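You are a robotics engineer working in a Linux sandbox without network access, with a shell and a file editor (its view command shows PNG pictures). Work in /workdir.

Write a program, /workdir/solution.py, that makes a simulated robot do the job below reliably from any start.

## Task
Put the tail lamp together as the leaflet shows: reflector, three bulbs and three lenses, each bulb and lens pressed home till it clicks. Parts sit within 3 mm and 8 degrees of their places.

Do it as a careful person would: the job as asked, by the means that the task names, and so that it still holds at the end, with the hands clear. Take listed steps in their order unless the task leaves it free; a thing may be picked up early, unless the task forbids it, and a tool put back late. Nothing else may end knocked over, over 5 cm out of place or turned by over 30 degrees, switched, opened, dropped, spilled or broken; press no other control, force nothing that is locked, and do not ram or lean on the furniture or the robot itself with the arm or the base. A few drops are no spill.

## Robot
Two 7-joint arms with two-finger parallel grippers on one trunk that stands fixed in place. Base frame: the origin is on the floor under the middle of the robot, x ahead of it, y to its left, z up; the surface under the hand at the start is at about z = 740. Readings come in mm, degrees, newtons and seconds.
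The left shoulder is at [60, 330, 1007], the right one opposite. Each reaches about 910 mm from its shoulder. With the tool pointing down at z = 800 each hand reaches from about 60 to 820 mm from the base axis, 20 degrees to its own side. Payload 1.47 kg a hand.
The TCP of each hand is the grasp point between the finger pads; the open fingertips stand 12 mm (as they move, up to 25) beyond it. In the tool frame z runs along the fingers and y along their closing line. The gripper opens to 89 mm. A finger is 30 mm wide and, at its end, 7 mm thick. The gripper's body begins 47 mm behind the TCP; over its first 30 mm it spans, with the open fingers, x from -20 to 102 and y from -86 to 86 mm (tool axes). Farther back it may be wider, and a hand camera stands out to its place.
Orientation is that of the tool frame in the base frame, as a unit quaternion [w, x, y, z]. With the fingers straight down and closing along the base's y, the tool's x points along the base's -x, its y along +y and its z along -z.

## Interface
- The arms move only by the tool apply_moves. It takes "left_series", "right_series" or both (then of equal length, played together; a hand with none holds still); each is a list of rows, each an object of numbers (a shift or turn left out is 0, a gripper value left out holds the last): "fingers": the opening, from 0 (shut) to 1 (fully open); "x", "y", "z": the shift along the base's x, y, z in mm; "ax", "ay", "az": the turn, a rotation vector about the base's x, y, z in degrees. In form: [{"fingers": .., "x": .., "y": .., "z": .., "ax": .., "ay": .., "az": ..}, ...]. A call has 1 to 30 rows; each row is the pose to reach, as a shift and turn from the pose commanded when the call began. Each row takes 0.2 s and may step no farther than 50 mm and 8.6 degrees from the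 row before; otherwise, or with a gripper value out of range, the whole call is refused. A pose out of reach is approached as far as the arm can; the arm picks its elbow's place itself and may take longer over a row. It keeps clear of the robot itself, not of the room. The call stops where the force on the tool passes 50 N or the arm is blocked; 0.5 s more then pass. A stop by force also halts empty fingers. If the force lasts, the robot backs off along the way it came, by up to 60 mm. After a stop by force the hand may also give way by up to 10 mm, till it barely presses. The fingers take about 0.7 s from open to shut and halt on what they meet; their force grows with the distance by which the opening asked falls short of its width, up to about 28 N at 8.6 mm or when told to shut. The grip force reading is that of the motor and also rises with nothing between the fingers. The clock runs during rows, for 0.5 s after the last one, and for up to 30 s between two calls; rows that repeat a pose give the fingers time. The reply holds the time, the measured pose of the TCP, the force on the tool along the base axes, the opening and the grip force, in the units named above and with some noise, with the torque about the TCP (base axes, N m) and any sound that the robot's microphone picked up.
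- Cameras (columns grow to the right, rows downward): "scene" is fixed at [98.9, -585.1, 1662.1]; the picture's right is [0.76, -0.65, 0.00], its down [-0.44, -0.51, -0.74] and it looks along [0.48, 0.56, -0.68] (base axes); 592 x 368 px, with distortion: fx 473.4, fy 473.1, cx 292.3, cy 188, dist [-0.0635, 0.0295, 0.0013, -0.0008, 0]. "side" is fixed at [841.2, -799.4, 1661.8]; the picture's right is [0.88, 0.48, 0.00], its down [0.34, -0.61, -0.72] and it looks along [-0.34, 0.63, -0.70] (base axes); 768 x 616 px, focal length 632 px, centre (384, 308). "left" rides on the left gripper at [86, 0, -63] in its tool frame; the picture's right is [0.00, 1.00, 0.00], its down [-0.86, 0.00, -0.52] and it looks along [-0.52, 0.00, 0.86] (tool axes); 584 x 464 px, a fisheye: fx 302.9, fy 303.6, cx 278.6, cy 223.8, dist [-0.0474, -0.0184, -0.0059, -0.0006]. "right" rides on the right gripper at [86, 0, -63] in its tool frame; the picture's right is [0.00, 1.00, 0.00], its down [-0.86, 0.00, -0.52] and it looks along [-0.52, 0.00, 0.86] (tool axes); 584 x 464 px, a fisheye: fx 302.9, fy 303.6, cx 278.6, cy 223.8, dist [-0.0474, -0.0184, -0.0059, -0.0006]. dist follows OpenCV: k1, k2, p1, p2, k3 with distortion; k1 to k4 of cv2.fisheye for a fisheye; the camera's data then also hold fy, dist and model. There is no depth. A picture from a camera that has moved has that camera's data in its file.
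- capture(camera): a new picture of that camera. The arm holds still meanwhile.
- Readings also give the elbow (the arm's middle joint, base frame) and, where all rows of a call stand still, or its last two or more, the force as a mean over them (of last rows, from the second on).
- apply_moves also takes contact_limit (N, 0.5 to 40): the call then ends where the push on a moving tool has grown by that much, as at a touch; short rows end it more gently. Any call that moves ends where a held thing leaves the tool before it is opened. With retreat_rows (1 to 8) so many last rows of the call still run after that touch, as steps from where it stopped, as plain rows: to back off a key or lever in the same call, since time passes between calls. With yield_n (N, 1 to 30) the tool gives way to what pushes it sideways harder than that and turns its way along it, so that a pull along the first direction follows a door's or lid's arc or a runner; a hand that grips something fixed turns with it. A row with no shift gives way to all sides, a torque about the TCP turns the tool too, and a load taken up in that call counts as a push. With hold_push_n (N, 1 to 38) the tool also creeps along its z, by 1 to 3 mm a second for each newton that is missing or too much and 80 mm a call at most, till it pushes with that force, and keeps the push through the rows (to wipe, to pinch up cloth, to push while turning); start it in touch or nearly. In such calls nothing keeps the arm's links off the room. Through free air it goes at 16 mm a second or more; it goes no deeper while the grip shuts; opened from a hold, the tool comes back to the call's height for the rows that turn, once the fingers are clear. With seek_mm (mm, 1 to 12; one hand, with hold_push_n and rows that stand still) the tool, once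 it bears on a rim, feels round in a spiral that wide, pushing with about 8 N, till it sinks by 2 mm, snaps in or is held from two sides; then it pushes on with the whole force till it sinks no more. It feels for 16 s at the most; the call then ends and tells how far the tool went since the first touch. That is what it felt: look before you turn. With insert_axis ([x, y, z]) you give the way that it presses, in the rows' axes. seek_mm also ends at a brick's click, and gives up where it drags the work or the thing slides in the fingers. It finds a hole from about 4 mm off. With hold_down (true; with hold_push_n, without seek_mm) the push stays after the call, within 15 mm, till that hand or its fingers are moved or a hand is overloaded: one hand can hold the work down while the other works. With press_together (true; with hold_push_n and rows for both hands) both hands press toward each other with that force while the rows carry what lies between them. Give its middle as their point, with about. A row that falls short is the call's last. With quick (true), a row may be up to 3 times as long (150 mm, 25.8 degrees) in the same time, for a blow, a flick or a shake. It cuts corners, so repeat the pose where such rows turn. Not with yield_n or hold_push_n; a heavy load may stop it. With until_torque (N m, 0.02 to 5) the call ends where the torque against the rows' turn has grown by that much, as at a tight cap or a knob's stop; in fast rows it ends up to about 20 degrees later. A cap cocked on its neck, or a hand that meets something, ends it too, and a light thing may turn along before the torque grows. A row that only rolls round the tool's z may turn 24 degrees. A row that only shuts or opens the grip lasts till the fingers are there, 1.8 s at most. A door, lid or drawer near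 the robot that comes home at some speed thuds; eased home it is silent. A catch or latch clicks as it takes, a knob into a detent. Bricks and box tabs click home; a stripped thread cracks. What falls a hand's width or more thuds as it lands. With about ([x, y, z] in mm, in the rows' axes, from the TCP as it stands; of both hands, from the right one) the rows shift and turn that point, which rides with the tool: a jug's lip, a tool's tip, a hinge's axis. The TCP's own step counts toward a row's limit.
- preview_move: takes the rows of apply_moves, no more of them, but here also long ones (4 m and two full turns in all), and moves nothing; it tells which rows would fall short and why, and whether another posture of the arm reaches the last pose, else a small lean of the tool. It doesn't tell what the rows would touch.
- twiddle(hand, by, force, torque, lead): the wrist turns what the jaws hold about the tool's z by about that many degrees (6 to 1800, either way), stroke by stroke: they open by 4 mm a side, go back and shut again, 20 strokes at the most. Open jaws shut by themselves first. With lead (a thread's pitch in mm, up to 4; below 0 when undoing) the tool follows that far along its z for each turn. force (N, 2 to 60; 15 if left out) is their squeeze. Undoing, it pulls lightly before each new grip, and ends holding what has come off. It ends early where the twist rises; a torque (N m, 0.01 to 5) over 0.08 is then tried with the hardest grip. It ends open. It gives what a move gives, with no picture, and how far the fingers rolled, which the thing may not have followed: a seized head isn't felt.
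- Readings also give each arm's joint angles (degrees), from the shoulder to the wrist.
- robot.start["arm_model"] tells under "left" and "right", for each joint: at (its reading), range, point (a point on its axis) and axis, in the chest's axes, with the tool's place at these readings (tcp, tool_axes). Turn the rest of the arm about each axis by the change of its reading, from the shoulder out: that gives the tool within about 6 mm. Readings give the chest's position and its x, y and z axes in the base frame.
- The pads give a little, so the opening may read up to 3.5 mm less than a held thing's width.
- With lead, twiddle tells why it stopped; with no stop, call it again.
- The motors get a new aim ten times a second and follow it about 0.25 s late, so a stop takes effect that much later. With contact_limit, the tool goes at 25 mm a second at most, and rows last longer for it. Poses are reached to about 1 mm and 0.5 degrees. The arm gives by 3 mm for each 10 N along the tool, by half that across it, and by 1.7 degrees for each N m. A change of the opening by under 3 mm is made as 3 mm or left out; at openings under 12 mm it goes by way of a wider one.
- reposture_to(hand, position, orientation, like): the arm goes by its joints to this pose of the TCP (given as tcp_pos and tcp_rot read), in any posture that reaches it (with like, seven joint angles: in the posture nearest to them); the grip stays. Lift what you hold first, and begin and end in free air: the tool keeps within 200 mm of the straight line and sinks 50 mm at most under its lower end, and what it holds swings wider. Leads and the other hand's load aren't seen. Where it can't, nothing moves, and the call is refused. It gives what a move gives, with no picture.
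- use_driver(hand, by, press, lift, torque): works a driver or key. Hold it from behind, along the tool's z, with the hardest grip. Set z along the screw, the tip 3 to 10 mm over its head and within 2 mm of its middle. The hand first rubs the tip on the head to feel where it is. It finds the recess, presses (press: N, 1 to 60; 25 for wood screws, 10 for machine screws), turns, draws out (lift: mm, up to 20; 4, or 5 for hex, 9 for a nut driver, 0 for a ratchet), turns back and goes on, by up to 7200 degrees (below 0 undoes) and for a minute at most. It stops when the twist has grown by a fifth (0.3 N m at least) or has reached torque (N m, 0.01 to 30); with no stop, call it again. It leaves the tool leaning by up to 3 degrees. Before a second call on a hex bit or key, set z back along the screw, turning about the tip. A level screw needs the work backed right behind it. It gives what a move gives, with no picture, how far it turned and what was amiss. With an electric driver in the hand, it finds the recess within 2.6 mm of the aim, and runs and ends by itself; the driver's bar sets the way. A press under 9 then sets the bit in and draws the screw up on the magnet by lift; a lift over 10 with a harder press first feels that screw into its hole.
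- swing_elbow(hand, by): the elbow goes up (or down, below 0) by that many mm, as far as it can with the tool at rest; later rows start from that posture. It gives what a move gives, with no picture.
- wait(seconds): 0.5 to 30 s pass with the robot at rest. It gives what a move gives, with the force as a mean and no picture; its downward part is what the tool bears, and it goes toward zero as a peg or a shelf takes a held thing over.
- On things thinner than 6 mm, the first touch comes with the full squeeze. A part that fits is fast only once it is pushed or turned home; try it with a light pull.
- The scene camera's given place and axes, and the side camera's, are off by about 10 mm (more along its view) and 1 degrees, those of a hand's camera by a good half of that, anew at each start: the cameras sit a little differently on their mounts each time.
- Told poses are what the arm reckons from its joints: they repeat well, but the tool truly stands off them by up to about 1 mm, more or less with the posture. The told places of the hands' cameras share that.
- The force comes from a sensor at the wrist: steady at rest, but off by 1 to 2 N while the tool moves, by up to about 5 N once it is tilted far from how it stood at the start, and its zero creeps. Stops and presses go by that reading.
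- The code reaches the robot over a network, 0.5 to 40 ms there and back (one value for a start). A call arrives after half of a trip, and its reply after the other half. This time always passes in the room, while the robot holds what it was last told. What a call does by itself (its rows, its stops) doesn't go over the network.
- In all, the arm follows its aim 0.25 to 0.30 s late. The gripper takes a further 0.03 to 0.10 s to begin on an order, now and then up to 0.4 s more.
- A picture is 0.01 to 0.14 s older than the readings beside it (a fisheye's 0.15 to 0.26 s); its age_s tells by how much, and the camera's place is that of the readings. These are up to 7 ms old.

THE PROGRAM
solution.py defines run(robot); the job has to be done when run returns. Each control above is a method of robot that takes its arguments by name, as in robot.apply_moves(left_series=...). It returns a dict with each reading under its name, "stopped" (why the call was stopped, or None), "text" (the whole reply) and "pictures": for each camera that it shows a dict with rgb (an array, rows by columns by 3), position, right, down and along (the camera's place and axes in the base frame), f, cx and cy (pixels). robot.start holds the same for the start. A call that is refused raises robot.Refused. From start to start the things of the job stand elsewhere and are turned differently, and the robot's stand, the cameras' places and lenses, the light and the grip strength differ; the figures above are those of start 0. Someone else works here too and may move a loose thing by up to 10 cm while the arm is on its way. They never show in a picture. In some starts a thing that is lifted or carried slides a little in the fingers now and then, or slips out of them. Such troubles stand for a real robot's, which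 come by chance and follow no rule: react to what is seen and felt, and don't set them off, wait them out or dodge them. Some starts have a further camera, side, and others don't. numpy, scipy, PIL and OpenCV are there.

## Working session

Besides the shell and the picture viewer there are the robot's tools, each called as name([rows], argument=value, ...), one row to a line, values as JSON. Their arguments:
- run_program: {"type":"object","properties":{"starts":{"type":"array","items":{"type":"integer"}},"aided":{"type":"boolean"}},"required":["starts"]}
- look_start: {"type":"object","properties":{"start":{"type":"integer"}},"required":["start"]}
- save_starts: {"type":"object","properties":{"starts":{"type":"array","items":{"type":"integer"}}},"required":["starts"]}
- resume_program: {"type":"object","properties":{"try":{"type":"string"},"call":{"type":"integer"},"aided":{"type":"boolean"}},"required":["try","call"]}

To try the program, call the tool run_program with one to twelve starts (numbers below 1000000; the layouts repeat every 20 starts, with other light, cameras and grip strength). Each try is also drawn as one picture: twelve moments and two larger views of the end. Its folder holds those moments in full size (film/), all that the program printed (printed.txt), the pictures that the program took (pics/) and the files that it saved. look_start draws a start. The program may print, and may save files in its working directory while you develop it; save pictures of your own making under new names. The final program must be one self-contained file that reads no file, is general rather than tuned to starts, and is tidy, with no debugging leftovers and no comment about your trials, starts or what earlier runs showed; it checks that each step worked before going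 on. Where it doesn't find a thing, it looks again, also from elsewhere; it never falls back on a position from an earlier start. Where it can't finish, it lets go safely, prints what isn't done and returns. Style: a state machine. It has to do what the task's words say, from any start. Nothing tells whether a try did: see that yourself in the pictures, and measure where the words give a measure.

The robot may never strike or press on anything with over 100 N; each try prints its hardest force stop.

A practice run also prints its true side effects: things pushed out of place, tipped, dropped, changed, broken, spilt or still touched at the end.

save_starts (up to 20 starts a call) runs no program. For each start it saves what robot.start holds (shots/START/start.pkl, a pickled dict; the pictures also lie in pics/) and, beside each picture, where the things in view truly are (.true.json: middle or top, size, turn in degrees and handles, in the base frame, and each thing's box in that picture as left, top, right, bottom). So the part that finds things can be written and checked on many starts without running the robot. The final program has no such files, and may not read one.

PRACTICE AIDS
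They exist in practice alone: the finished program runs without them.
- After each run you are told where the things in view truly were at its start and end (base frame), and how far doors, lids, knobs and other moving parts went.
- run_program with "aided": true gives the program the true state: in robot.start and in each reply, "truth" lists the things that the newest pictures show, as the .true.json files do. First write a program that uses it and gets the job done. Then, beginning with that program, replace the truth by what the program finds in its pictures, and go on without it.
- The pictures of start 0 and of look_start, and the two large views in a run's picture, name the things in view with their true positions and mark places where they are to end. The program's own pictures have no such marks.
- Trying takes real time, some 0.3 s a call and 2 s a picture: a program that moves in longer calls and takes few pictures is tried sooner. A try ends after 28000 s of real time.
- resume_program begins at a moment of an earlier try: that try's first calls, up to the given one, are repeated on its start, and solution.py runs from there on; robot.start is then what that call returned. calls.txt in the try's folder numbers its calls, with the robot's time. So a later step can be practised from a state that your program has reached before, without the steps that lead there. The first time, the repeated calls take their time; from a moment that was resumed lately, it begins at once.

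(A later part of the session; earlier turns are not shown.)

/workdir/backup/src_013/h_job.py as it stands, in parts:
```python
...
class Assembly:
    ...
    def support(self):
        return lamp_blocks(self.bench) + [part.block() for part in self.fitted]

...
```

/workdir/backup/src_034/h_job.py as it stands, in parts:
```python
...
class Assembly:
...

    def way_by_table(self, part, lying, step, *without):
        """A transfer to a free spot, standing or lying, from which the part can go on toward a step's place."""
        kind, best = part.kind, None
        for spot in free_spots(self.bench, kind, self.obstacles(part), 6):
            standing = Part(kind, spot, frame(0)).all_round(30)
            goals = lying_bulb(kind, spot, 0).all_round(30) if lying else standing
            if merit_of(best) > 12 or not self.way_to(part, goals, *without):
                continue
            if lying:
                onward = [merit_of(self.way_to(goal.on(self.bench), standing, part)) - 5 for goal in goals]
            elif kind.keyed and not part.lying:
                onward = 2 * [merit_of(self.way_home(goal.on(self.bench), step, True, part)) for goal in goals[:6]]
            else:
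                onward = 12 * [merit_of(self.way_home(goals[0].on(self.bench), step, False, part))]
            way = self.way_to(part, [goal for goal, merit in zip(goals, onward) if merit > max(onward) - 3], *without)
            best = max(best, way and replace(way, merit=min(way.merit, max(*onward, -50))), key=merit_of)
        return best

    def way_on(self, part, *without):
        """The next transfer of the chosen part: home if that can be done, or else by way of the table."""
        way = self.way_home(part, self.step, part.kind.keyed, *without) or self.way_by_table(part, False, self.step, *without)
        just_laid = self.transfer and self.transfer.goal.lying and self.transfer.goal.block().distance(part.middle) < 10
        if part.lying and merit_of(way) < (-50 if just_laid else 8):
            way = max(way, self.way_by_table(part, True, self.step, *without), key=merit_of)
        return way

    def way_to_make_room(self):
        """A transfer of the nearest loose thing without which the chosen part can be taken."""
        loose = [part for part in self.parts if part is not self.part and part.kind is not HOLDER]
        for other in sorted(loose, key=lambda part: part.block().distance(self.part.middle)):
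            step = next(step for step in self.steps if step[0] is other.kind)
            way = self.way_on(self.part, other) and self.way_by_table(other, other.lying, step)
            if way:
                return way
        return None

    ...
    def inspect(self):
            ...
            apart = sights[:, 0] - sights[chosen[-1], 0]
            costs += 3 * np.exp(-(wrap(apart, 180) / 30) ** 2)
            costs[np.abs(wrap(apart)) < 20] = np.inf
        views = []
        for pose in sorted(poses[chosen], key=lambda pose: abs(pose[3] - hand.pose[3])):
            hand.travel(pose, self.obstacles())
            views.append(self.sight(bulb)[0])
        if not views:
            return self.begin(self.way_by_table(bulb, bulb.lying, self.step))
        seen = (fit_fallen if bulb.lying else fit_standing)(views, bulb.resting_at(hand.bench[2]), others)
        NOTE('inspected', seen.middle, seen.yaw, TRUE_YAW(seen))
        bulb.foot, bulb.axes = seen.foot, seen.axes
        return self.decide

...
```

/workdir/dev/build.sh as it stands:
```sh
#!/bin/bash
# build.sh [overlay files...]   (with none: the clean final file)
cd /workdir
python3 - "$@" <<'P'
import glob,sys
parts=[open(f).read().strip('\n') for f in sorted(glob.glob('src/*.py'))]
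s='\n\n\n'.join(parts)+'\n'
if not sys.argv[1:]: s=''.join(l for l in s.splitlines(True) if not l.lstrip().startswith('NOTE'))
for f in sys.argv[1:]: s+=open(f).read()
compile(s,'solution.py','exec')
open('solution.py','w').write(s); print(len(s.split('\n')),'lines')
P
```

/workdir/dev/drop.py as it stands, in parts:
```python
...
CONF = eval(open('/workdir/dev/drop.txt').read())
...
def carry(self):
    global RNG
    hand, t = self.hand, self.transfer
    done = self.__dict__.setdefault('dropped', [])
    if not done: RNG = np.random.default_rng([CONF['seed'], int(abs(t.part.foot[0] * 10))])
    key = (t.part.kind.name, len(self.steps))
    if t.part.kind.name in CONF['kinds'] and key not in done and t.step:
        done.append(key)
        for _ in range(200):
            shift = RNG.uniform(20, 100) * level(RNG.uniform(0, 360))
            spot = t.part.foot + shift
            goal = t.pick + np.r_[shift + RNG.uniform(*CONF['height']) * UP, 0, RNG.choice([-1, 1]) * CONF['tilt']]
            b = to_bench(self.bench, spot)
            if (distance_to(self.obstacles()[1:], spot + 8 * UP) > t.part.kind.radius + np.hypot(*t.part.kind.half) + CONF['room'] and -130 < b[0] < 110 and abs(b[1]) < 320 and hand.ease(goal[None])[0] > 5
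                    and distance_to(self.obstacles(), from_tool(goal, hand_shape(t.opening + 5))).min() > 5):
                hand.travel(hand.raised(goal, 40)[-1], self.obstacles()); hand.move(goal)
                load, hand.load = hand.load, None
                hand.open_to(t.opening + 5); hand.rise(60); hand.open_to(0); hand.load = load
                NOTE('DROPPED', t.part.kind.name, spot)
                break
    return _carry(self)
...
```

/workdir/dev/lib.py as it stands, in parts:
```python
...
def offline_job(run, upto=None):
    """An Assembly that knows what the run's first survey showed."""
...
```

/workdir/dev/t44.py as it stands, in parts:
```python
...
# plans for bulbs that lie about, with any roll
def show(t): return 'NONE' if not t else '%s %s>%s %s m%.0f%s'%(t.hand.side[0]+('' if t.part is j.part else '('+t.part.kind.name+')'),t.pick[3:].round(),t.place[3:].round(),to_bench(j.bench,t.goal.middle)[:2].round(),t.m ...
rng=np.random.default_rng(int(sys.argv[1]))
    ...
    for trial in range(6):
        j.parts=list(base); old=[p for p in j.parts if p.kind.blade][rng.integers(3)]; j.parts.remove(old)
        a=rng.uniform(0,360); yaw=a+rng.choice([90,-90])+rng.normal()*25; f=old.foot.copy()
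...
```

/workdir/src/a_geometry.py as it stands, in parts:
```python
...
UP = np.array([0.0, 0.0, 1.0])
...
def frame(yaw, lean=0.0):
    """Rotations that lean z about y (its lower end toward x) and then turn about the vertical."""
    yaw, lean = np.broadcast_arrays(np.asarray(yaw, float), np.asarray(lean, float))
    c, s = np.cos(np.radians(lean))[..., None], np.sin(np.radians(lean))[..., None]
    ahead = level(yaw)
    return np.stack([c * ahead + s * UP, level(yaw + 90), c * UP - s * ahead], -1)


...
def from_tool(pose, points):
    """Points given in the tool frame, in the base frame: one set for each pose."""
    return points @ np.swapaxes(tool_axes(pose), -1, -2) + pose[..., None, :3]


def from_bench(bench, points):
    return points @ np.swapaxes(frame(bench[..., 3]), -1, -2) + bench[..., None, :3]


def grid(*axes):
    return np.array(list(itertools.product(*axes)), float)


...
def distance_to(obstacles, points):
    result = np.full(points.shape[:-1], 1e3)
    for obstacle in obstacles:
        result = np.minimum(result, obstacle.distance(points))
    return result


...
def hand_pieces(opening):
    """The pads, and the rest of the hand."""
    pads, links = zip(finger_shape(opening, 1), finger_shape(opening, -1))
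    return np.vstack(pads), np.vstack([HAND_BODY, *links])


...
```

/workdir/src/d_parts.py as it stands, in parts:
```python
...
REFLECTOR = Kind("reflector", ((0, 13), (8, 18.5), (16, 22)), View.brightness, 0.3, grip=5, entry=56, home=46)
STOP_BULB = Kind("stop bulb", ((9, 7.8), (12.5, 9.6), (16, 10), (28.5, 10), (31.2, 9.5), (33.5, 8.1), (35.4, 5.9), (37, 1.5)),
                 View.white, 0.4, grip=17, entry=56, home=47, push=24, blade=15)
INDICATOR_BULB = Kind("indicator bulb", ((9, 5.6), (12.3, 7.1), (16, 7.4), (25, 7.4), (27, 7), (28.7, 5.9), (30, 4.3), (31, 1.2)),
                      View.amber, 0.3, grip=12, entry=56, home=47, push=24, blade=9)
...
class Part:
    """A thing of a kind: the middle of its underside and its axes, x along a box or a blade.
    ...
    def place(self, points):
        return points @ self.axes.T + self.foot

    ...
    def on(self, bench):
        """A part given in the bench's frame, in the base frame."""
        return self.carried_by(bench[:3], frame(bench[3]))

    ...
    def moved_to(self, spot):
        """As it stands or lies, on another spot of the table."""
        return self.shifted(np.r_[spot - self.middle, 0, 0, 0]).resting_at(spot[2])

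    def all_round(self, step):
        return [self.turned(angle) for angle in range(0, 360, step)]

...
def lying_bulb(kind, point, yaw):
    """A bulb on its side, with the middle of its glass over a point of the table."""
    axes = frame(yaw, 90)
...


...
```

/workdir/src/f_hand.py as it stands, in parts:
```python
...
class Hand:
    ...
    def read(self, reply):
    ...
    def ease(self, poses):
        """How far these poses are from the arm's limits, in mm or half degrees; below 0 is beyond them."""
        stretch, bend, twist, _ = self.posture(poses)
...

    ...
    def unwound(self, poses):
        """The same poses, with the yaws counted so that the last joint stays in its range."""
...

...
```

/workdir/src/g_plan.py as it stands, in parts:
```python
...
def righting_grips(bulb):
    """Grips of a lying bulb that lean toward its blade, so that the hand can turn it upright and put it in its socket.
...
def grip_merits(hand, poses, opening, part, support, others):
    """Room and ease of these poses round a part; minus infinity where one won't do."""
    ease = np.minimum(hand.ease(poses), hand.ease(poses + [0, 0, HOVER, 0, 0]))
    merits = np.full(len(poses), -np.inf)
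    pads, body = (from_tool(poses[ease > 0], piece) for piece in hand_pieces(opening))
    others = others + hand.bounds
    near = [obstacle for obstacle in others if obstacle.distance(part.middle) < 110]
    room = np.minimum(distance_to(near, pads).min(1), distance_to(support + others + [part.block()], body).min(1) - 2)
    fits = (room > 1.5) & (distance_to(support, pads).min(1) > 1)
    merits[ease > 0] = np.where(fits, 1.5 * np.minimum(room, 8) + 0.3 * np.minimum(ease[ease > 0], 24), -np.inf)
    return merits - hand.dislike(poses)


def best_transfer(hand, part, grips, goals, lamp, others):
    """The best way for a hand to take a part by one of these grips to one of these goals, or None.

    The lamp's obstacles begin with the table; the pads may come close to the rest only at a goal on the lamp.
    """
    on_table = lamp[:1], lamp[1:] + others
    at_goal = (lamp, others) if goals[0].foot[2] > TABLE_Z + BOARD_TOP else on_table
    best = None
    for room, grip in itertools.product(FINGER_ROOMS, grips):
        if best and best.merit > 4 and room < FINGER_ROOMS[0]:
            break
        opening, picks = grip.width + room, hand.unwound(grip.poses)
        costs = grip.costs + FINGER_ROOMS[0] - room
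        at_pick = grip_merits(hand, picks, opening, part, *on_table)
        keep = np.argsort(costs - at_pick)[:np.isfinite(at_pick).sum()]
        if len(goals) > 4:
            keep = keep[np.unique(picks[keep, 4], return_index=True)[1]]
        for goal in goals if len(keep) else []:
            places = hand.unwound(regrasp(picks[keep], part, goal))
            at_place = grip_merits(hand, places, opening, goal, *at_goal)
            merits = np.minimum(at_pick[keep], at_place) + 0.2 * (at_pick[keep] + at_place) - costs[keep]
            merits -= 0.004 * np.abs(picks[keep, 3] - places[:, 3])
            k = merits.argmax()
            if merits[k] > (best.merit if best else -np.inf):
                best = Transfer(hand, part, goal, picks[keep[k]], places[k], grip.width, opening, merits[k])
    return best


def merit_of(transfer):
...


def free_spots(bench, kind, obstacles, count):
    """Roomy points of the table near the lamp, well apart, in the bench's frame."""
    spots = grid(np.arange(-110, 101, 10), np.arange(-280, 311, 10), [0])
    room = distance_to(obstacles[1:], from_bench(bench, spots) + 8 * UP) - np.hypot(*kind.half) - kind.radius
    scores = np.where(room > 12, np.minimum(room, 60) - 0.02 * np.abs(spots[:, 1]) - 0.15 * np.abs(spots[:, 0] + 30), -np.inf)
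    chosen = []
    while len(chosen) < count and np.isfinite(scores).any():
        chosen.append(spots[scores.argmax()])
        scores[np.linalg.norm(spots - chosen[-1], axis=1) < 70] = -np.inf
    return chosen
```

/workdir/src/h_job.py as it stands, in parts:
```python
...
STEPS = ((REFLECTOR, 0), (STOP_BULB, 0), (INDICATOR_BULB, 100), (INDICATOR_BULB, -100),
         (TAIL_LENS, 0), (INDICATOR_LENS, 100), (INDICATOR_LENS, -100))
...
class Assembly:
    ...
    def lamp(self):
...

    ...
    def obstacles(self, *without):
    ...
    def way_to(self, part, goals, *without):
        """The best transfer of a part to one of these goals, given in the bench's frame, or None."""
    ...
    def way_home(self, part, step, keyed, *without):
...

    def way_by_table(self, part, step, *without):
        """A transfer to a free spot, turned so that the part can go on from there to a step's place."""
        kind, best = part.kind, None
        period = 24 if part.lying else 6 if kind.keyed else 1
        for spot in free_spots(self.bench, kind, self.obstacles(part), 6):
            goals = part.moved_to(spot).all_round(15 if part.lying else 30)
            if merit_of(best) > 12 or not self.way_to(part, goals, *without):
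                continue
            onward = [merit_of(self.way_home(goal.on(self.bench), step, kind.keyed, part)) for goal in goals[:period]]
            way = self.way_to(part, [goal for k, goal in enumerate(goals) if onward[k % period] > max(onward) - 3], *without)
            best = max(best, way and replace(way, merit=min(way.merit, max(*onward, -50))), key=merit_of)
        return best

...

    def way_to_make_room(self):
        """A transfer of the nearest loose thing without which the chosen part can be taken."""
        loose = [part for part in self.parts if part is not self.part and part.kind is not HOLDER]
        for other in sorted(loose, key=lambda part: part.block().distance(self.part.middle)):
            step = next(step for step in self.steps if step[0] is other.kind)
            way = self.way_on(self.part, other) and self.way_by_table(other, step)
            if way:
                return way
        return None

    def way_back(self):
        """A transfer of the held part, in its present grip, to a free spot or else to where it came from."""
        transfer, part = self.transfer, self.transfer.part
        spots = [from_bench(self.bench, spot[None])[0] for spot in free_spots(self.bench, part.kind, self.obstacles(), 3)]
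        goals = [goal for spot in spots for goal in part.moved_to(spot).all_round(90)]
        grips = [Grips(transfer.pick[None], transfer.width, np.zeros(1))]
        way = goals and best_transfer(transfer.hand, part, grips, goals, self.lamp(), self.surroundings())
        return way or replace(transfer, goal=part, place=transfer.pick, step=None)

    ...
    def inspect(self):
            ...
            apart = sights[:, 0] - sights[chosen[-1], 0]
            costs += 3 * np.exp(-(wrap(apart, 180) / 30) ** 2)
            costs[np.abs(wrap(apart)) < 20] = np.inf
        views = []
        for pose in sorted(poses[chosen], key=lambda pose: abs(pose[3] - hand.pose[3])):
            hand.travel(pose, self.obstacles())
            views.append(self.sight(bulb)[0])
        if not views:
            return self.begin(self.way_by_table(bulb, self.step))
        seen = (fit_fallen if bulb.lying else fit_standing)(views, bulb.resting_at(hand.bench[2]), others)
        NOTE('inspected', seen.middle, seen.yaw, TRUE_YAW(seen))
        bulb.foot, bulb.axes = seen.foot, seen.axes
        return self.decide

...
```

```bash
cd /workdir && python3 - <<'P'
def sub(f,a,b):
    s=open(f).read(); assert s.count(a)==1,(f,a,s.count(a)); open(f,'w').write(s.replace(a,b))
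s=open('src/h_job.py').read()
a=s.index("    def way_by_table(self"); b=s.index("    def way_to_make_room(self")
s=s[:a]+'''    def way_by_table(self, part, lying, step, *without):
        """A transfer to a free spot, standing or lying, from which the part can go on toward a step's place."""
        kind, best = part.kind, None
        period = 24 if lying else 6 if kind.keyed else 1
        for spot in free_spots(self.bench, part, self.obstacles(part), 8 if lying else 6):
            standing = Part(kind, spot, frame(0)).all_round(30)
            goals = part.moved_to(spot).all_round(15) if lying else standing
            if merit_of(best) > 12 or not self.way_to(part, goals, *without):
                continue
            onward = [merit_of(self.way_home(goal.on(self.bench), step, kind.keyed, part)) for goal in goals[:period]]
            if lying and max(onward) < -50:
                onward = [merit_of(self.way_to(goal.on(self.bench), standing[::3], part)) - 55 for goal in goals]
            way = self.way_to(part, [goal for k, goal in enumerate(goals) if onward[k % period] > max(onward) - 3], *without)
            best = max(best, way and replace(way, merit=min(way.merit, max(*onward, -50))), key=merit_of)
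        return best

    def way_on(self, part, *without):
        """The next transfer of the chosen part: home if that can be done, or else by way of the table.

        A fallen bulb may be laid down more handily first. It is stood on the table only as a last resort.
        """
        way = self.way_home(part, self.step, part.kind.keyed, *without)
        if part.lying and merit_of(way) < 8:
            detour = self.way_by_table(part, True, self.step, *without)
            way = detour if merit_of(detour) > merit_of(way) + 5 else way
        if not way or part.lying and way.merit < -25:
            way = self.way_by_table(part, False, self.step, *without) or way
        return way

'''+s[b:]
open('src/h_job.py','w').write(s)
sub('src/h_job.py',"self.way_by_table(other, step)","self.way_by_table(other, other.lying, step)")
sub('src/h_job.py',"self.way_by_table(bulb, self.step)","self.way_by_table(bulb, bulb.lying, self.step)")
sub('src/h_job.py',"free_spots(self.bench, part.kind, self.obstacles(), 3)","free_spots(self.bench, part, self.obstacles(), 3)")
sub('src/g_plan.py','''def free_spots(bench, kind, obstacles, count):
    """Roomy points of the table near the lamp, well apart, in the bench's frame."""
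    spots = grid(np.arange(-110, 101, 10), np.arange(-280, 311, 10), [0])
    room = distance_to(obstacles[1:], from_bench(bench, spots) + 8 * UP) - np.hypot(*kind.half) - kind.radius
    scores = np.where(room > 12, np.minimum(room, 60) - 0.02 * np.abs(spots[:, 1]) - 0.15 * np.abs(spots[:, 0] + 30), -np.inf)
''','''def free_spots(bench, part, obstacles, count):
    """Roomy points of the table for a part, well apart, in the bench's frame; for a fallen bulb, nearer to the robot."""
    spots = grid(np.arange(-110, 101, 10), np.arange(-280, 311, 10), [0])
    room = distance_to(obstacles[1:], from_bench(bench, spots) + 8 * UP) - np.hypot(*part.kind.half) - part.kind.radius
    remoteness = 0.02 * np.abs(spots[:, 1]) + (0.3 * spots[:, 0] if part.lying else 0.15 * np.abs(spots[:, 0] + 30))
    scores = np.where(room > 12, np.minimum(room, 60) - remoteness, -np.inf)
''')
P
sed -i "s/' HOME' if t.step else '')/' HOME' if t.step else '' if t.goal.lying else ' STAND')/; s/old=\[p for p in j.parts if p.kind.blade\]\[rng.integers(3)\]/old=[p for p in j.parts if p.kind.blade][rng.choice([0,0,0,1,2])]/" dev/t44.py
cd dev && (timeout 570 python3 t44.py 1 011_start5 011_start1 011_start2 011_start3  > /tmp/a.txt 2>&1 & timeout 570 python3 t44.py 2 011_start6 011_start7 011_start9 011_start10 > /tmp/b.txt 2>&1; wait); cat /tmp/a.txt /tmp/b.txt | cut -c1-260
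```

```text
5 s0 [-54 -58] yaw -99 roll 79 gap 0: | r [185  0]>[290  0] [-110 -280] m-4 25s | r [275  0]>[230  0] [-110 -40] m13 6s | r [140 -60]>[371 30] [0 -0] m12 HOME 0s
5 s0 [-70 -69] yaw 37 roll 101 gap 1: | r [232 -10]>[157 -10] [-110 -40] m8 28s | r [142 -60]>[349 30] [0 -0] m13 HOME 0s
5 i100 [22 -205] yaw 25 roll 79 gap 11: | r [205  0]>[85 0] [-110 -280] m15 12s | r [85 -55]>[371 35] [0 100] m14 HOME 0s
5 s0 [-170 -38] yaw -70 roll 130 gap 45: | r [290 30]>[140 -60] [0 -0] m11 HOME 0s
1 s0 [-61 -253] yaw 5 roll 79 gap 1: | r [156  0]>[200 -0] [-109 -10] m14 3s | l [140  0]>[140 -0] [-110 -10] m17 4s | l [230 -60]>[11 30] [0 0] m17 HOME 0s
1 i-100 [52 4] yaw 79 roll 153 gap 1: | NONE 13s
1 i100 [104 -267] yaw 30 roll 136 gap 16: | r [60 20]>[75 20] [-109  -0] m7 15s | l [135  0]>[135 -0] [-110  -0] m17 3s | l [225 -60]>[315 30] [-0 100] m19 HOME 0s
1 s0 [-35 -237] yaw 164 roll 101 gap 1: | r [314  0]>[209 -0] [-109 -10] m13 2s | l [149  0]>[149 -0] [-110 -10] m15 3s | l [239 -65]>[-11 25] [0 0] m15 HOME 0s
1 s0 [84 -144] yaw 142 roll 79 gap 28: | r [172 -20]>[97 -20] [-109 -10] m10 25s | l [157  0]>[157 -0] [-110 -10] m17 3s | l [247 -60]>[11 30] [0 0] m17 HOME 0s
1 i100 [181  1] yaw 99 roll 79 gap 0: | NONE 6s
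2 s0 [ 6 -208] yaw -21 roll 27 gap 15: | r [159  0]>[219 -0] [-110 -10] m15 2s | l [219 -60]>[63 30] [0 0] m13 HOME 0s
2 s0 [115 -140] yaw -109 roll 101 gap 20: | r [236 -30]>[281 -30] [-21 -280] m12 13s | r [116 -55]>[349 35] [0 0] m13 HOME 0s
2 s0 [120 -190] yaw -155 roll 79 gap 1: | r(indicator lens) [192 -5]>[180 -5] [-1 -280] m20 STAND 16s | r [175 -20]>[235 -20] [-109 180] m-37 15s | l [85 0]>[235  0] [-110 -10] m17 3s | l [235 -60]>[11 30] [0 0] m17 HOME 0s
2 i100 [-35 -143] yaw 8 roll 79 gap 1: | r [218  0]>[248  0] [-110 -10] m2 23s | l [218 -60]>[11 30] [-0 100] m17 HOME 0s
2 s0 [56 -58] yaw -134 roll 79 gap 1: | NONE 11s
3 i-100 [56 -135] yaw -45 roll 156 gap 0: | l [194  0]>[149  0] [-110 120] m21 1s | l [134 -55]>[159 35] [-0 -100] m20 HOME 0s
3 s0 [-65 99] yaw -2 roll 179 gap 4: | l [223 20]>[297 20] [-110 160] m17 1s | l [117 30]>[316 -60] [0 0] m16 HOME 0s
3 s0 [-59 74] yaw 141 roll 126 gap 1: | l [216  0]>[201  0] [10 260] m8 9s | l [351 -60]>[189 30] [0 0] m18 HOME 0s
3 i-100 [93 2] yaw 163 roll 82 gap 36: | l [208 10]>[282 10] [-110 120] m24 2s | l [102 -50]>[233 40] [-0 -100] m23 HOME 0s
3 s0 [-143  0] yaw 65 roll 66 gap 19: | l [290 -60]>[249 30] [0 0] m16 HOME 0s
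3 s0 [-54 63] yaw 97 roll 104 gap 1: | l [232  0]>[247 -0] [10 260] m4 9s | l [337 -50]>[211 40] [0 0] m14 HOME 0s
6 i-100 [-51 -157] yaw -173 roll 79 gap 14: | l [187 -20]>[112 -20] [-110 290] m5 24s | l [292 -55]>[11 35] [-0 -100] m24 HOME 0s
6 i100 [59 -165] yaw 117 roll 101 gap 18: | r [267 -10]>[267 -10] [-111  81] m3 16s | l [207  0]>[57 -0] [-110  10] m16 3s | r [147 -45]>[349 45] [-1 100] m26 HOME 0s
6 i-100 [-170 -124] yaw -18 roll 79 gap 25: | l [162  0]>[238  0] [-110  -0] m26 4s | l [238 -60]>[11 30] [-0 -100] m26 HOME 0s
6 s0 [-24 -220] yaw 178 roll 79 gap 0: | r [163  0]>[238  0] [-111  11] m16 3s | r [268  0]>[268 -0] [-111  11] m18 4s | r [268  0]>[268 -0] [-111  11] m18 4s | r [268  0]>[268 -0] [-111  11] m18 4s | r [268  0]>[268 -0] [-111  11] m18 4s
6 i100 [-170  3] yaw 76 roll 79 gap 82: | l [256 -65]>[11 25] [0 100] m20 HOME 0s
6 s0 [-27 -220] yaw -171 roll 79 gap 0: | r [160  0]>[220  0] [-111  11] m5 30s | r [265  0]>[264 -0] [-111  11] m13 4s | r [264  0]>[264 -0] [-111  11] m13 4s | r [264  0]>[264 -0] [-111  11] m13 4s | r [264  0]>[264  0] [-111  11] m13 4s
7 s0 [-171 -298] yaw -62 roll 101 gap 47: | r [118 -60]>[349 30] [-0 0] m11 HOME 0s
7 i-100 [-81 -25] yaw 65 roll 101 gap 1: | l [80 0]>[80 -0] [-110 180] m14 6s | l [245 -60]>[-11 30] [ 0 -100] m25 HOME 0s
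7 i-100 [-170 -39] yaw -75 roll 79 gap 47: | r [105 -65]>[371 25] [-1 -100] m19 HOME 0s
7 s0 [-89 -339] yaw 166 roll 101 gap 73: | r [181 10]>[76 10] [-110 161] m16 2s | l [241 -65]>[-11 25] [0 0] m18 HOME 0s
7 i100 [-52 -15] yaw -52 roll 18 gap 0: | r(indicator lens) [338  0]>[337 -0] [ 9 -220] m23 STAND 25s | l [173  0]>[173  0] [-110  -0] m-11 18s | r [128 -60]>[72 30] [0 100] m27 HOME 0s
9 s0 [-170 161] yaw -45 roll 135 gap 49: | l [45 -10]>[105 -10] [-110 -280] m2 32s | l [195 -60]>[315 30] [0 0] m2 HOME 29s
9 s0 [-152 181] yaw -79 roll 101 gap 55: | r [86 20]>[101 20] [ 9 -280] m11 24s | r [116 -50]>[349 40] [-0 -0] m12 HOME 0s
9 i100 [82 -190] yaw -82 roll 141 gap 53: | r [188 -20]>[278 -20] [-21 -280] m11 25s | l [188 -55]>[309 35] [-0 100] m16 HOME 0s
9 s0 [-58 232] yaw 71 roll 101 gap 50: | l [251 -30]>[131 -30] [10 -280] m11 19s | r [131 -45]>[349 45] [-0 -0] m8 HOME 0s
9 i-100 [-70 -210] yaw -126 roll 66 gap 1: | r [174  0]>[219 -0] [-21 -280] m-10 15s | l [99 -45]>[24 45] [ 0 -100] m21 HOME 0s
9 s0 [-31 224] yaw -105 roll 54 gap 67: | l [255  0]>[90 0] [10 260] m9 19s | l [270 -45]>[36 45] [0 0] m9 HOME 0s
10 s0 [-170 -233] yaw 23 roll 79 gap 23: | l [203 -60]>[11 30] [0 0] m17 HOME 0s
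10 s0 [-195 -277] yaw 159 roll 79 gap 51: | r [339  0]>[235  0] [-110 -22] m15 10s | l [235 -65]>[11 25] [0 0] m14 HOME 0s
10 s0 [-80 -333] yaw -174 roll 79 gap 67: | r [186  0]>[66 -0] [-110 -22] m16 9s | l [246 -60]>[11 30] [0 0] m13 HOME 0s
10 i-100 [-19 -298] yaw 132 roll 69 gap 49: | r [297 20]>[388 20] [-111 178] m20 2s | l [43 -50]>[21 40] [-0 -100] m26 HOME 0s
10 s0 [-134 -374] yaw -177 roll 79 gap 107: | r [273 10]>[153 10] [-110 -22] m15 9s | l [243 -65]>[11 25] [0 0] m14 HOME 0s
10 i-100 [17 -264] yaw 164 roll 101 gap 18: | r [329  0]>[269 -0] [-110 -22] m22 9s | r [284 -55]>[349 35] [-0 -102] m19 HOME 0s
```

```bash
cd /workdir && python3 - <<'P'
def sub(f,a,b):
    s=open(f).read(); assert s.count(a)==1,(f,a,s.count(a)); open(f,'w').write(s.replace(a,b))
sub('src/g_plan.py',"1.5 * np.minimum(room, 8) + 0.3 * np.minimum(ease[ease > 0], 24), -np.inf)",
 "1.5 * np.minimum(room, 8) + np.interp(ease[ease > 0], [0, 4, 24], [-7, 1.2, 7.2]), -np.inf)")
P
cd dev && (timeout 570 python3 t44.py 2 011_start6 011_start5  > /tmp/a.txt 2>&1 & timeout 570 python3 t44.py 5 011_start7 011_start9 > /tmp/b.txt 2>&1; wait); cat /tmp/a.txt /tmp/b.txt | cut -c1-260; cd ..; sed -i "s/and key not in done and t.step:/and key not in done and t.step and not t.part.lying:/; s/key = (t.part.kind.name, len(self.steps))/key = (t.part.kind.name, len(done) if len(done) < 3 and not any(p.lying for p in self.parts) else 9); key = done[0] if key[1] == 9 else key/" dev/drop.py; sed -n 5,14p dev/drop.py
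```

```text
6 i-100 [-51 -157] yaw -173 roll 79 gap 14: | l [187 -20]>[112 -20] [-110 290] m5 22s | l [292 -55]>[11 35] [-0 -100] m24 HOME 0s
6 i100 [59 -165] yaw 117 roll 101 gap 18: | r [207 -10]>[207 -10] [-111  81] m2 15s | l [207  0]>[57 -0] [-110  10] m16 3s | r [147 -45]>[349 45] [-1 100] m26 HOME 0s
6 i-100 [-170 -124] yaw -18 roll 79 gap 25: | l [162  0]>[238  0] [-110  -0] m26 4s | l [238 -60]>[11 30] [-0 -100] m26 HOME 0s
6 s0 [-24 -220] yaw 178 roll 79 gap 0: | r [163  0]>[238  0] [-111  11] m16 2s | r [268  0]>[268 -0] [-111  11] m18 3s | r [268  0]>[268 -0] [-111  11] m18 3s | r [268  0]>[268 -0] [-111  11] m18 4s | r [268  0]>[268 -0] [-111  11] m18 3s
6 i100 [-170  3] yaw 76 roll 79 gap 82: | l [256 -65]>[11 25] [0 100] m20 HOME 0s
6 s0 [-27 -220] yaw -171 roll 79 gap 0: | r [160  0]>[220  0] [-111  11] m5 25s | r [265  0]>[264 -0] [-111  11] m13 4s | r [264  0]>[264 -0] [-111  11] m13 4s | r [264  0]>[264 -0] [-111  11] m13 4s | r [264  0]>[264  0] [-111  11] m13 4s
5 s0 [-170 -54] yaw -62 roll 101 gap 35: | r [118 -60]>[349 30] [0 -0] m19 HOME 0s
5 i-100 [-25 -337] yaw -76 roll 79 gap 54: | r [89 -10]>[179 -10] [-40 -180] m17 12s | l [194 -50]>[11 40] [ 0 -100] m15 HOME 0s
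5 s0 [-160 -26] yaw -75 roll 79 gap 48: | r [90 10]>[120 10] [-110 -40] m13 8s | r [135 -65]>[371 25] [0 -0] m13 HOME 0s
5 i100 [108 -195] yaw 179 roll 101 gap 15: | r [179 -20]>[269 -20] [-110 -280] m13 7s | r [89 -55]>[349 35] [0 100] m17 HOME 0s
5 i100 [142 -115] yaw -52 roll 18 gap 1: | r [173 -40]>[293 -40] [-110 110] m-28 5s | l [68 30]>[252 -60] [-0 100] m15 HOME 0s
7 i-100 [-85 -50] yaw -146 roll 9 gap 0: | l [199 -10]>[199 -10] [-110 110] m14 2s | l [214 35]>[81 -55] [ 0 -100] m21 HOME 0s
7 s0 [-48 -357] yaw -148 roll 101 gap 95: | r [32 -10]>[242 -10] [-110 161] m16 2s | l [242 -65]>[-11 25] [0 0] m18 HOME 0s
7 s0 [-134 -296] yaw 108 roll 122 gap 25: | r [108  0]>[108 -0] [-11 -210] m13 8s | r [288 -45]>[328 45] [-0 0] m12 HOME 0s
9 s0 [-127 142] yaw -15 roll 79 gap 14: | l [165  0]>[225 -0] [-90 30] m-3 30s | l [225 -60]>[11 30] [0 0] m-3 HOME 38s
9 s0 [-137 273] yaw 173 roll 79 gap 14: | l [188  0]>[68 -0] [-90 30] m11 26s | l [233 -65]>[11 25] [0 0] m11 HOME 0s
9 s0 [-84 158] yaw -32 roll 101 gap 30: | l [58 -30]>[163 -30] [40 -210] m8 26s | r [253 -45]>[349 45] [-0 -0] m7 HOME 27s
9 s0 [-170 227] yaw 86 roll 15 gap 72: | l [266 -50]>[255 40] [0 0] m15 HOME 0s
9 i-100 [-64 -182] yaw 15 roll 169 gap 1: | l [180 -10]>[240 -10] [-110 170] m19 2s | r [75 30]>[281 -60] [-1 -100] m23 HOME 0s
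9 i100 [-122 -75] yaw 13 roll 79 gap 1: | r [103  0]>[148 -0] [-110  0] m13 2s | l [238 -65]>[11 25] [-0 100] m19 HOME 0s
RNG = np.random.default_rng(CONF['seed'])
_carry = Assembly.carry
def carry(self):
    global RNG
    hand, t = self.hand, self.transfer
    done = self.__dict__.setdefault('dropped', [])
    if not done: RNG = np.random.default_rng([CONF['seed'], int(abs(t.part.foot[0] * 10))])
    key = (t.part.kind.name, len(done) if len(done) < 3 and not any(p.lying for p in self.parts) else 9); key = done[0] if key[1] == 9 else key
    if t.part.kind.name in CONF['kinds'] and key not in done and t.step and not t.part.lying:
        done.append(key)
```

```bash
cd /workdir/dev && cat > t46.py <<'P'
from lib import *
import lib
lib.NOTE=lambda *a:None
j,V=offline_job('011_start6'); j.parts=[p for p in j.parts if p.kind not in (REFLECTOR,STOP_BULB)]
j.fitted=[Part(REFLECTOR,np.array([0,0,46.]),frame(0)).on(j.bench)]
print([h.bench for h in j.workers],j.bench)
for h in j.workers:
  for yaw in (88,58,73):
    b=lying_bulb(STOP_BULB,np.array([-110,10,0.]),yaw); b.axes=b.axes@frame(79); b=b.on(h.bench)
    w=j.way_home(b,STEPS[1],True); print(h.side,yaw,w and (w.hand.side,w.pick,w.place,w.merit))
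    g=righting_grips(b)[0]
    for hand in j.workers:
        P=hand.unwound(g.poses[1::2]); pads,body=(from_tool(P,x) for x in hand_pieces(32))
        print('   ',hand.side,'ease',hand.ease(P).round(),'pads',distance_to(j.lamp()[:1],pads).min(1).round(1)[-3:],'body',distance_to(j.obstacles(),body).min(1).round())
P
python3 t46.py
```

```text
[array([690.19,  49.79, 739.5 ,   0.22]), array([689.13,  50.29, 738.39,  -0.08])] [690.19  49.79 739.5    0.22]
left 88 None
    left ease [ 48.  34.  21.   8.   8.  -4. -16. -29. -40. -52.] pads [1.7 1.7 1.6] body [ 20.  11.   1. -10.  13.   8.   2.  -4. -10. -17.]
    right ease [ 19.  11.   3.  -4.  -4. -11. -18. -24. -30. -36.] pads [1.7 1.7 1.6] body [ 20.  11.   1. -10.  13.   8.   2.  -4. -10. -17.]
left 58 None
    left ease [57. 55. 52. 50. 50. 47. 43. 40. 35. 31.] pads [1.7 1.7 1.6] body [27. 22. 17.  7. 13.  8.  2. -2. -2. -3.]
    right ease [-12. -20. -28. -38. -38. -49. -61. -74. -87. -99.] pads [1.7 1.7 1.6] body [27. 22. 17.  7. 13.  8.  2. -2. -2. -3.]
left 73 None
    left ease [78. 70. 61. 51. 51. 41. 31. 22. 12.  3.] pads [1.7 1.7 1.6] body [21. 11.  4.  4. 13.  8.  2. -0. -5. -6.]
    right ease [  1.  -8. -17. -26. -26. -35. -44. -53. -61. -69.] pads [1.7 1.7 1.6] body [21. 11.  4.  4. 13.  8.  2. -0. -5. -6.]
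right 88 None
    left ease [ 50.  36.  23.  10.  10.  -2. -14. -26. -38. -49.] pads [0.6 0.6 0.5] body [ 20.  10.  -0. -11.  12.   7.   1.  -5. -11. -15.]
    right ease [ 18.  10.   2.  -5.  -5. -12. -19. -25. -31. -37.] pads [0.6 0.6 0.5] body [ 20.  10.  -0. -11.  12.   7.   1.  -5. -11. -15.]
right 58 None
    left ease [56. 54. 51. 49. 49. 46. 43. 39. 35. 31.] pads [0.6 0.6 0.5] body [25. 21. 16.  6. 12.  7.  1. -2. -1. -4.]
    right ease [ -12.  -20.  -28.  -38.  -38.  -49.  -62.  -75.  -88. -100.] pads [0.6 0.6 0.5] body [25. 21. 16.  6. 12.  7.  1. -2. -1. -4.]
right 73 None
    left ease [77. 73. 63. 53. 53. 43. 34. 24. 15.  5.] pads [0.6 0.6 0.5] body [20. 10.  6.  5. 12.  7.  2. -1. -4. -4.]
    right ease [  1.  -9. -18. -26. -26. -36. -45. -54. -62. -70.] pads [0.6 0.6 0.5] body [20. 10.  6.  5. 12.  7.  2. -1. -4. -4.]
```

```bash
cd /workdir && python3 - <<'P'
def sub(f,a,b):
    s=open(f).read(); assert s.count(a)==1,(f,a,s.count(a)); open(f,'w').write(s.replace(a,b))
sub('src/g_plan.py',"1.5 * np.minimum(room, 8) + np.interp(ease[ease > 0], [0, 4, 24], [-7, 1.2, 7.2]), -np.inf)",
 "1.5 * np.minimum(room, 8) + 0.3 * np.minimum(ease[ease > 0], 24), -np.inf)")
sub('src/g_plan.py',"(distance_to(support, pads).min(1) > 1)","(distance_to(support[1:], pads).min(1) > 1)")
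sub('src/g_plan.py',"The lamp's obstacles begin with the table; the pads may come close to the rest only at a goal on the lamp.","The lamp's obstacles begin with the table; the pads may come close to the others only at a goal on the lamp.")
s=open('dev/drop.py').read()
a=s.index("    key = "); b=s.index("        for _ in range(200)")
s=s[:a]+'''    key = t.part.kind.name
    if key in CONF['kinds'] and done.count(key) < 1 + (t.part.kind is INDICATOR_BULB) and t.step and not t.part.lying:
        done.append(key)
'''+s[b:]
open('dev/drop.py','w').write(s)
P
cd dev && (timeout 300 python3 t44.py 2 011_start6  > /tmp/a.txt 2>&1 & timeout 300 python3 t44.py 7 011_start5 > /tmp/b.txt 2>&1; wait); cat /tmp/a.txt /tmp/b.txt | cut -c1-260; cd ..;  echo "dict(seed=5, kinds=['stop bulb','indicator bulb'], steps=['reflector','stop bulb','indicator bulb'], height=(6,15), tilt=12, room=15)" > dev/drop.txt && dev/build.sh dev/overlay.py dev/drop.py
```

```text
6 i-100 [-51 -157] yaw -173 roll 79 gap 14: | r [187 10]>[262 10] [-111  11] m14 2s | l [82 -55]>[11 35] [-0 -100] m23 HOME 0s
6 i100 [59 -165] yaw 117 roll 101 gap 18: | r [267 -10]>[267 -10] [-111  81] m3 16s | r [297 -45]>[349 45] [-1 100] m26 HOME 0s
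6 i-100 [-170 -124] yaw -18 roll 79 gap 25: | r [162  0]>[237  0] [-111  1] m26 4s | l [237 -60]>[11 30] [-0 -100] m26 HOME 0s
6 s0 [-24 -220] yaw 178 roll 79 gap 0: | r [163  0]>[238  0] [-111  11] m16 2s | l [73 -60]>[11 30] [0 0] m17 HOME 0s
6 i100 [-170  3] yaw 76 roll 79 gap 82: | l [256 -65]>[11 25] [0 100] m20 HOME 0s
6 s0 [-27 -220] yaw -171 roll 79 gap 0: | r [160  0]>[220  0] [-111  11] m5 26s | l [70 -55]>[11 35] [0 0] m10 HOME 0s
5 i-100 [95 -305] yaw -134 roll 54 gap 90: | r [211 -10]>[211 -10] [-110 110] m24 2s | l [226 30]>[216 -60] [ 0 -100] m24 HOME 0s
5 i100 [90 -338] yaw 13 roll 101 gap 101: | r [193 -10]>[178 -10] [-110 110] m18 2s | r [358 35]>[169 -55] [0 100] m18 HOME 0s
5 i-100 [50 -123] yaw -110 roll 79 gap 0: | r [159 -20]>[294 -20] [-40 -180] m1 16s | l [204 -50]>[11 40] [ 0 -100] m21 HOME 0s
5 i100 [135 -143] yaw -140 roll 110 gap 1: | r [175 -40]>[100 -40] [-110 -280] m-31 5s | r [145 40]>[160 -50] [0 100] m18 HOME 0s
5 s0 [-170 -51] yaw -147 roll 101 gap 40: | l [17 10]>[122 10] [-110 -40] m15 8s | r [137 -65]>[349 25] [0 -0] m15 HOME 0s
5 s0 [-147 -45] yaw -87 roll 125 gap 27: | l [93 0]>[182  0] [-110 110] m13 4s | r [362 30]>[145 -60] [0 -0] m13 HOME 0s
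1838 lines
```

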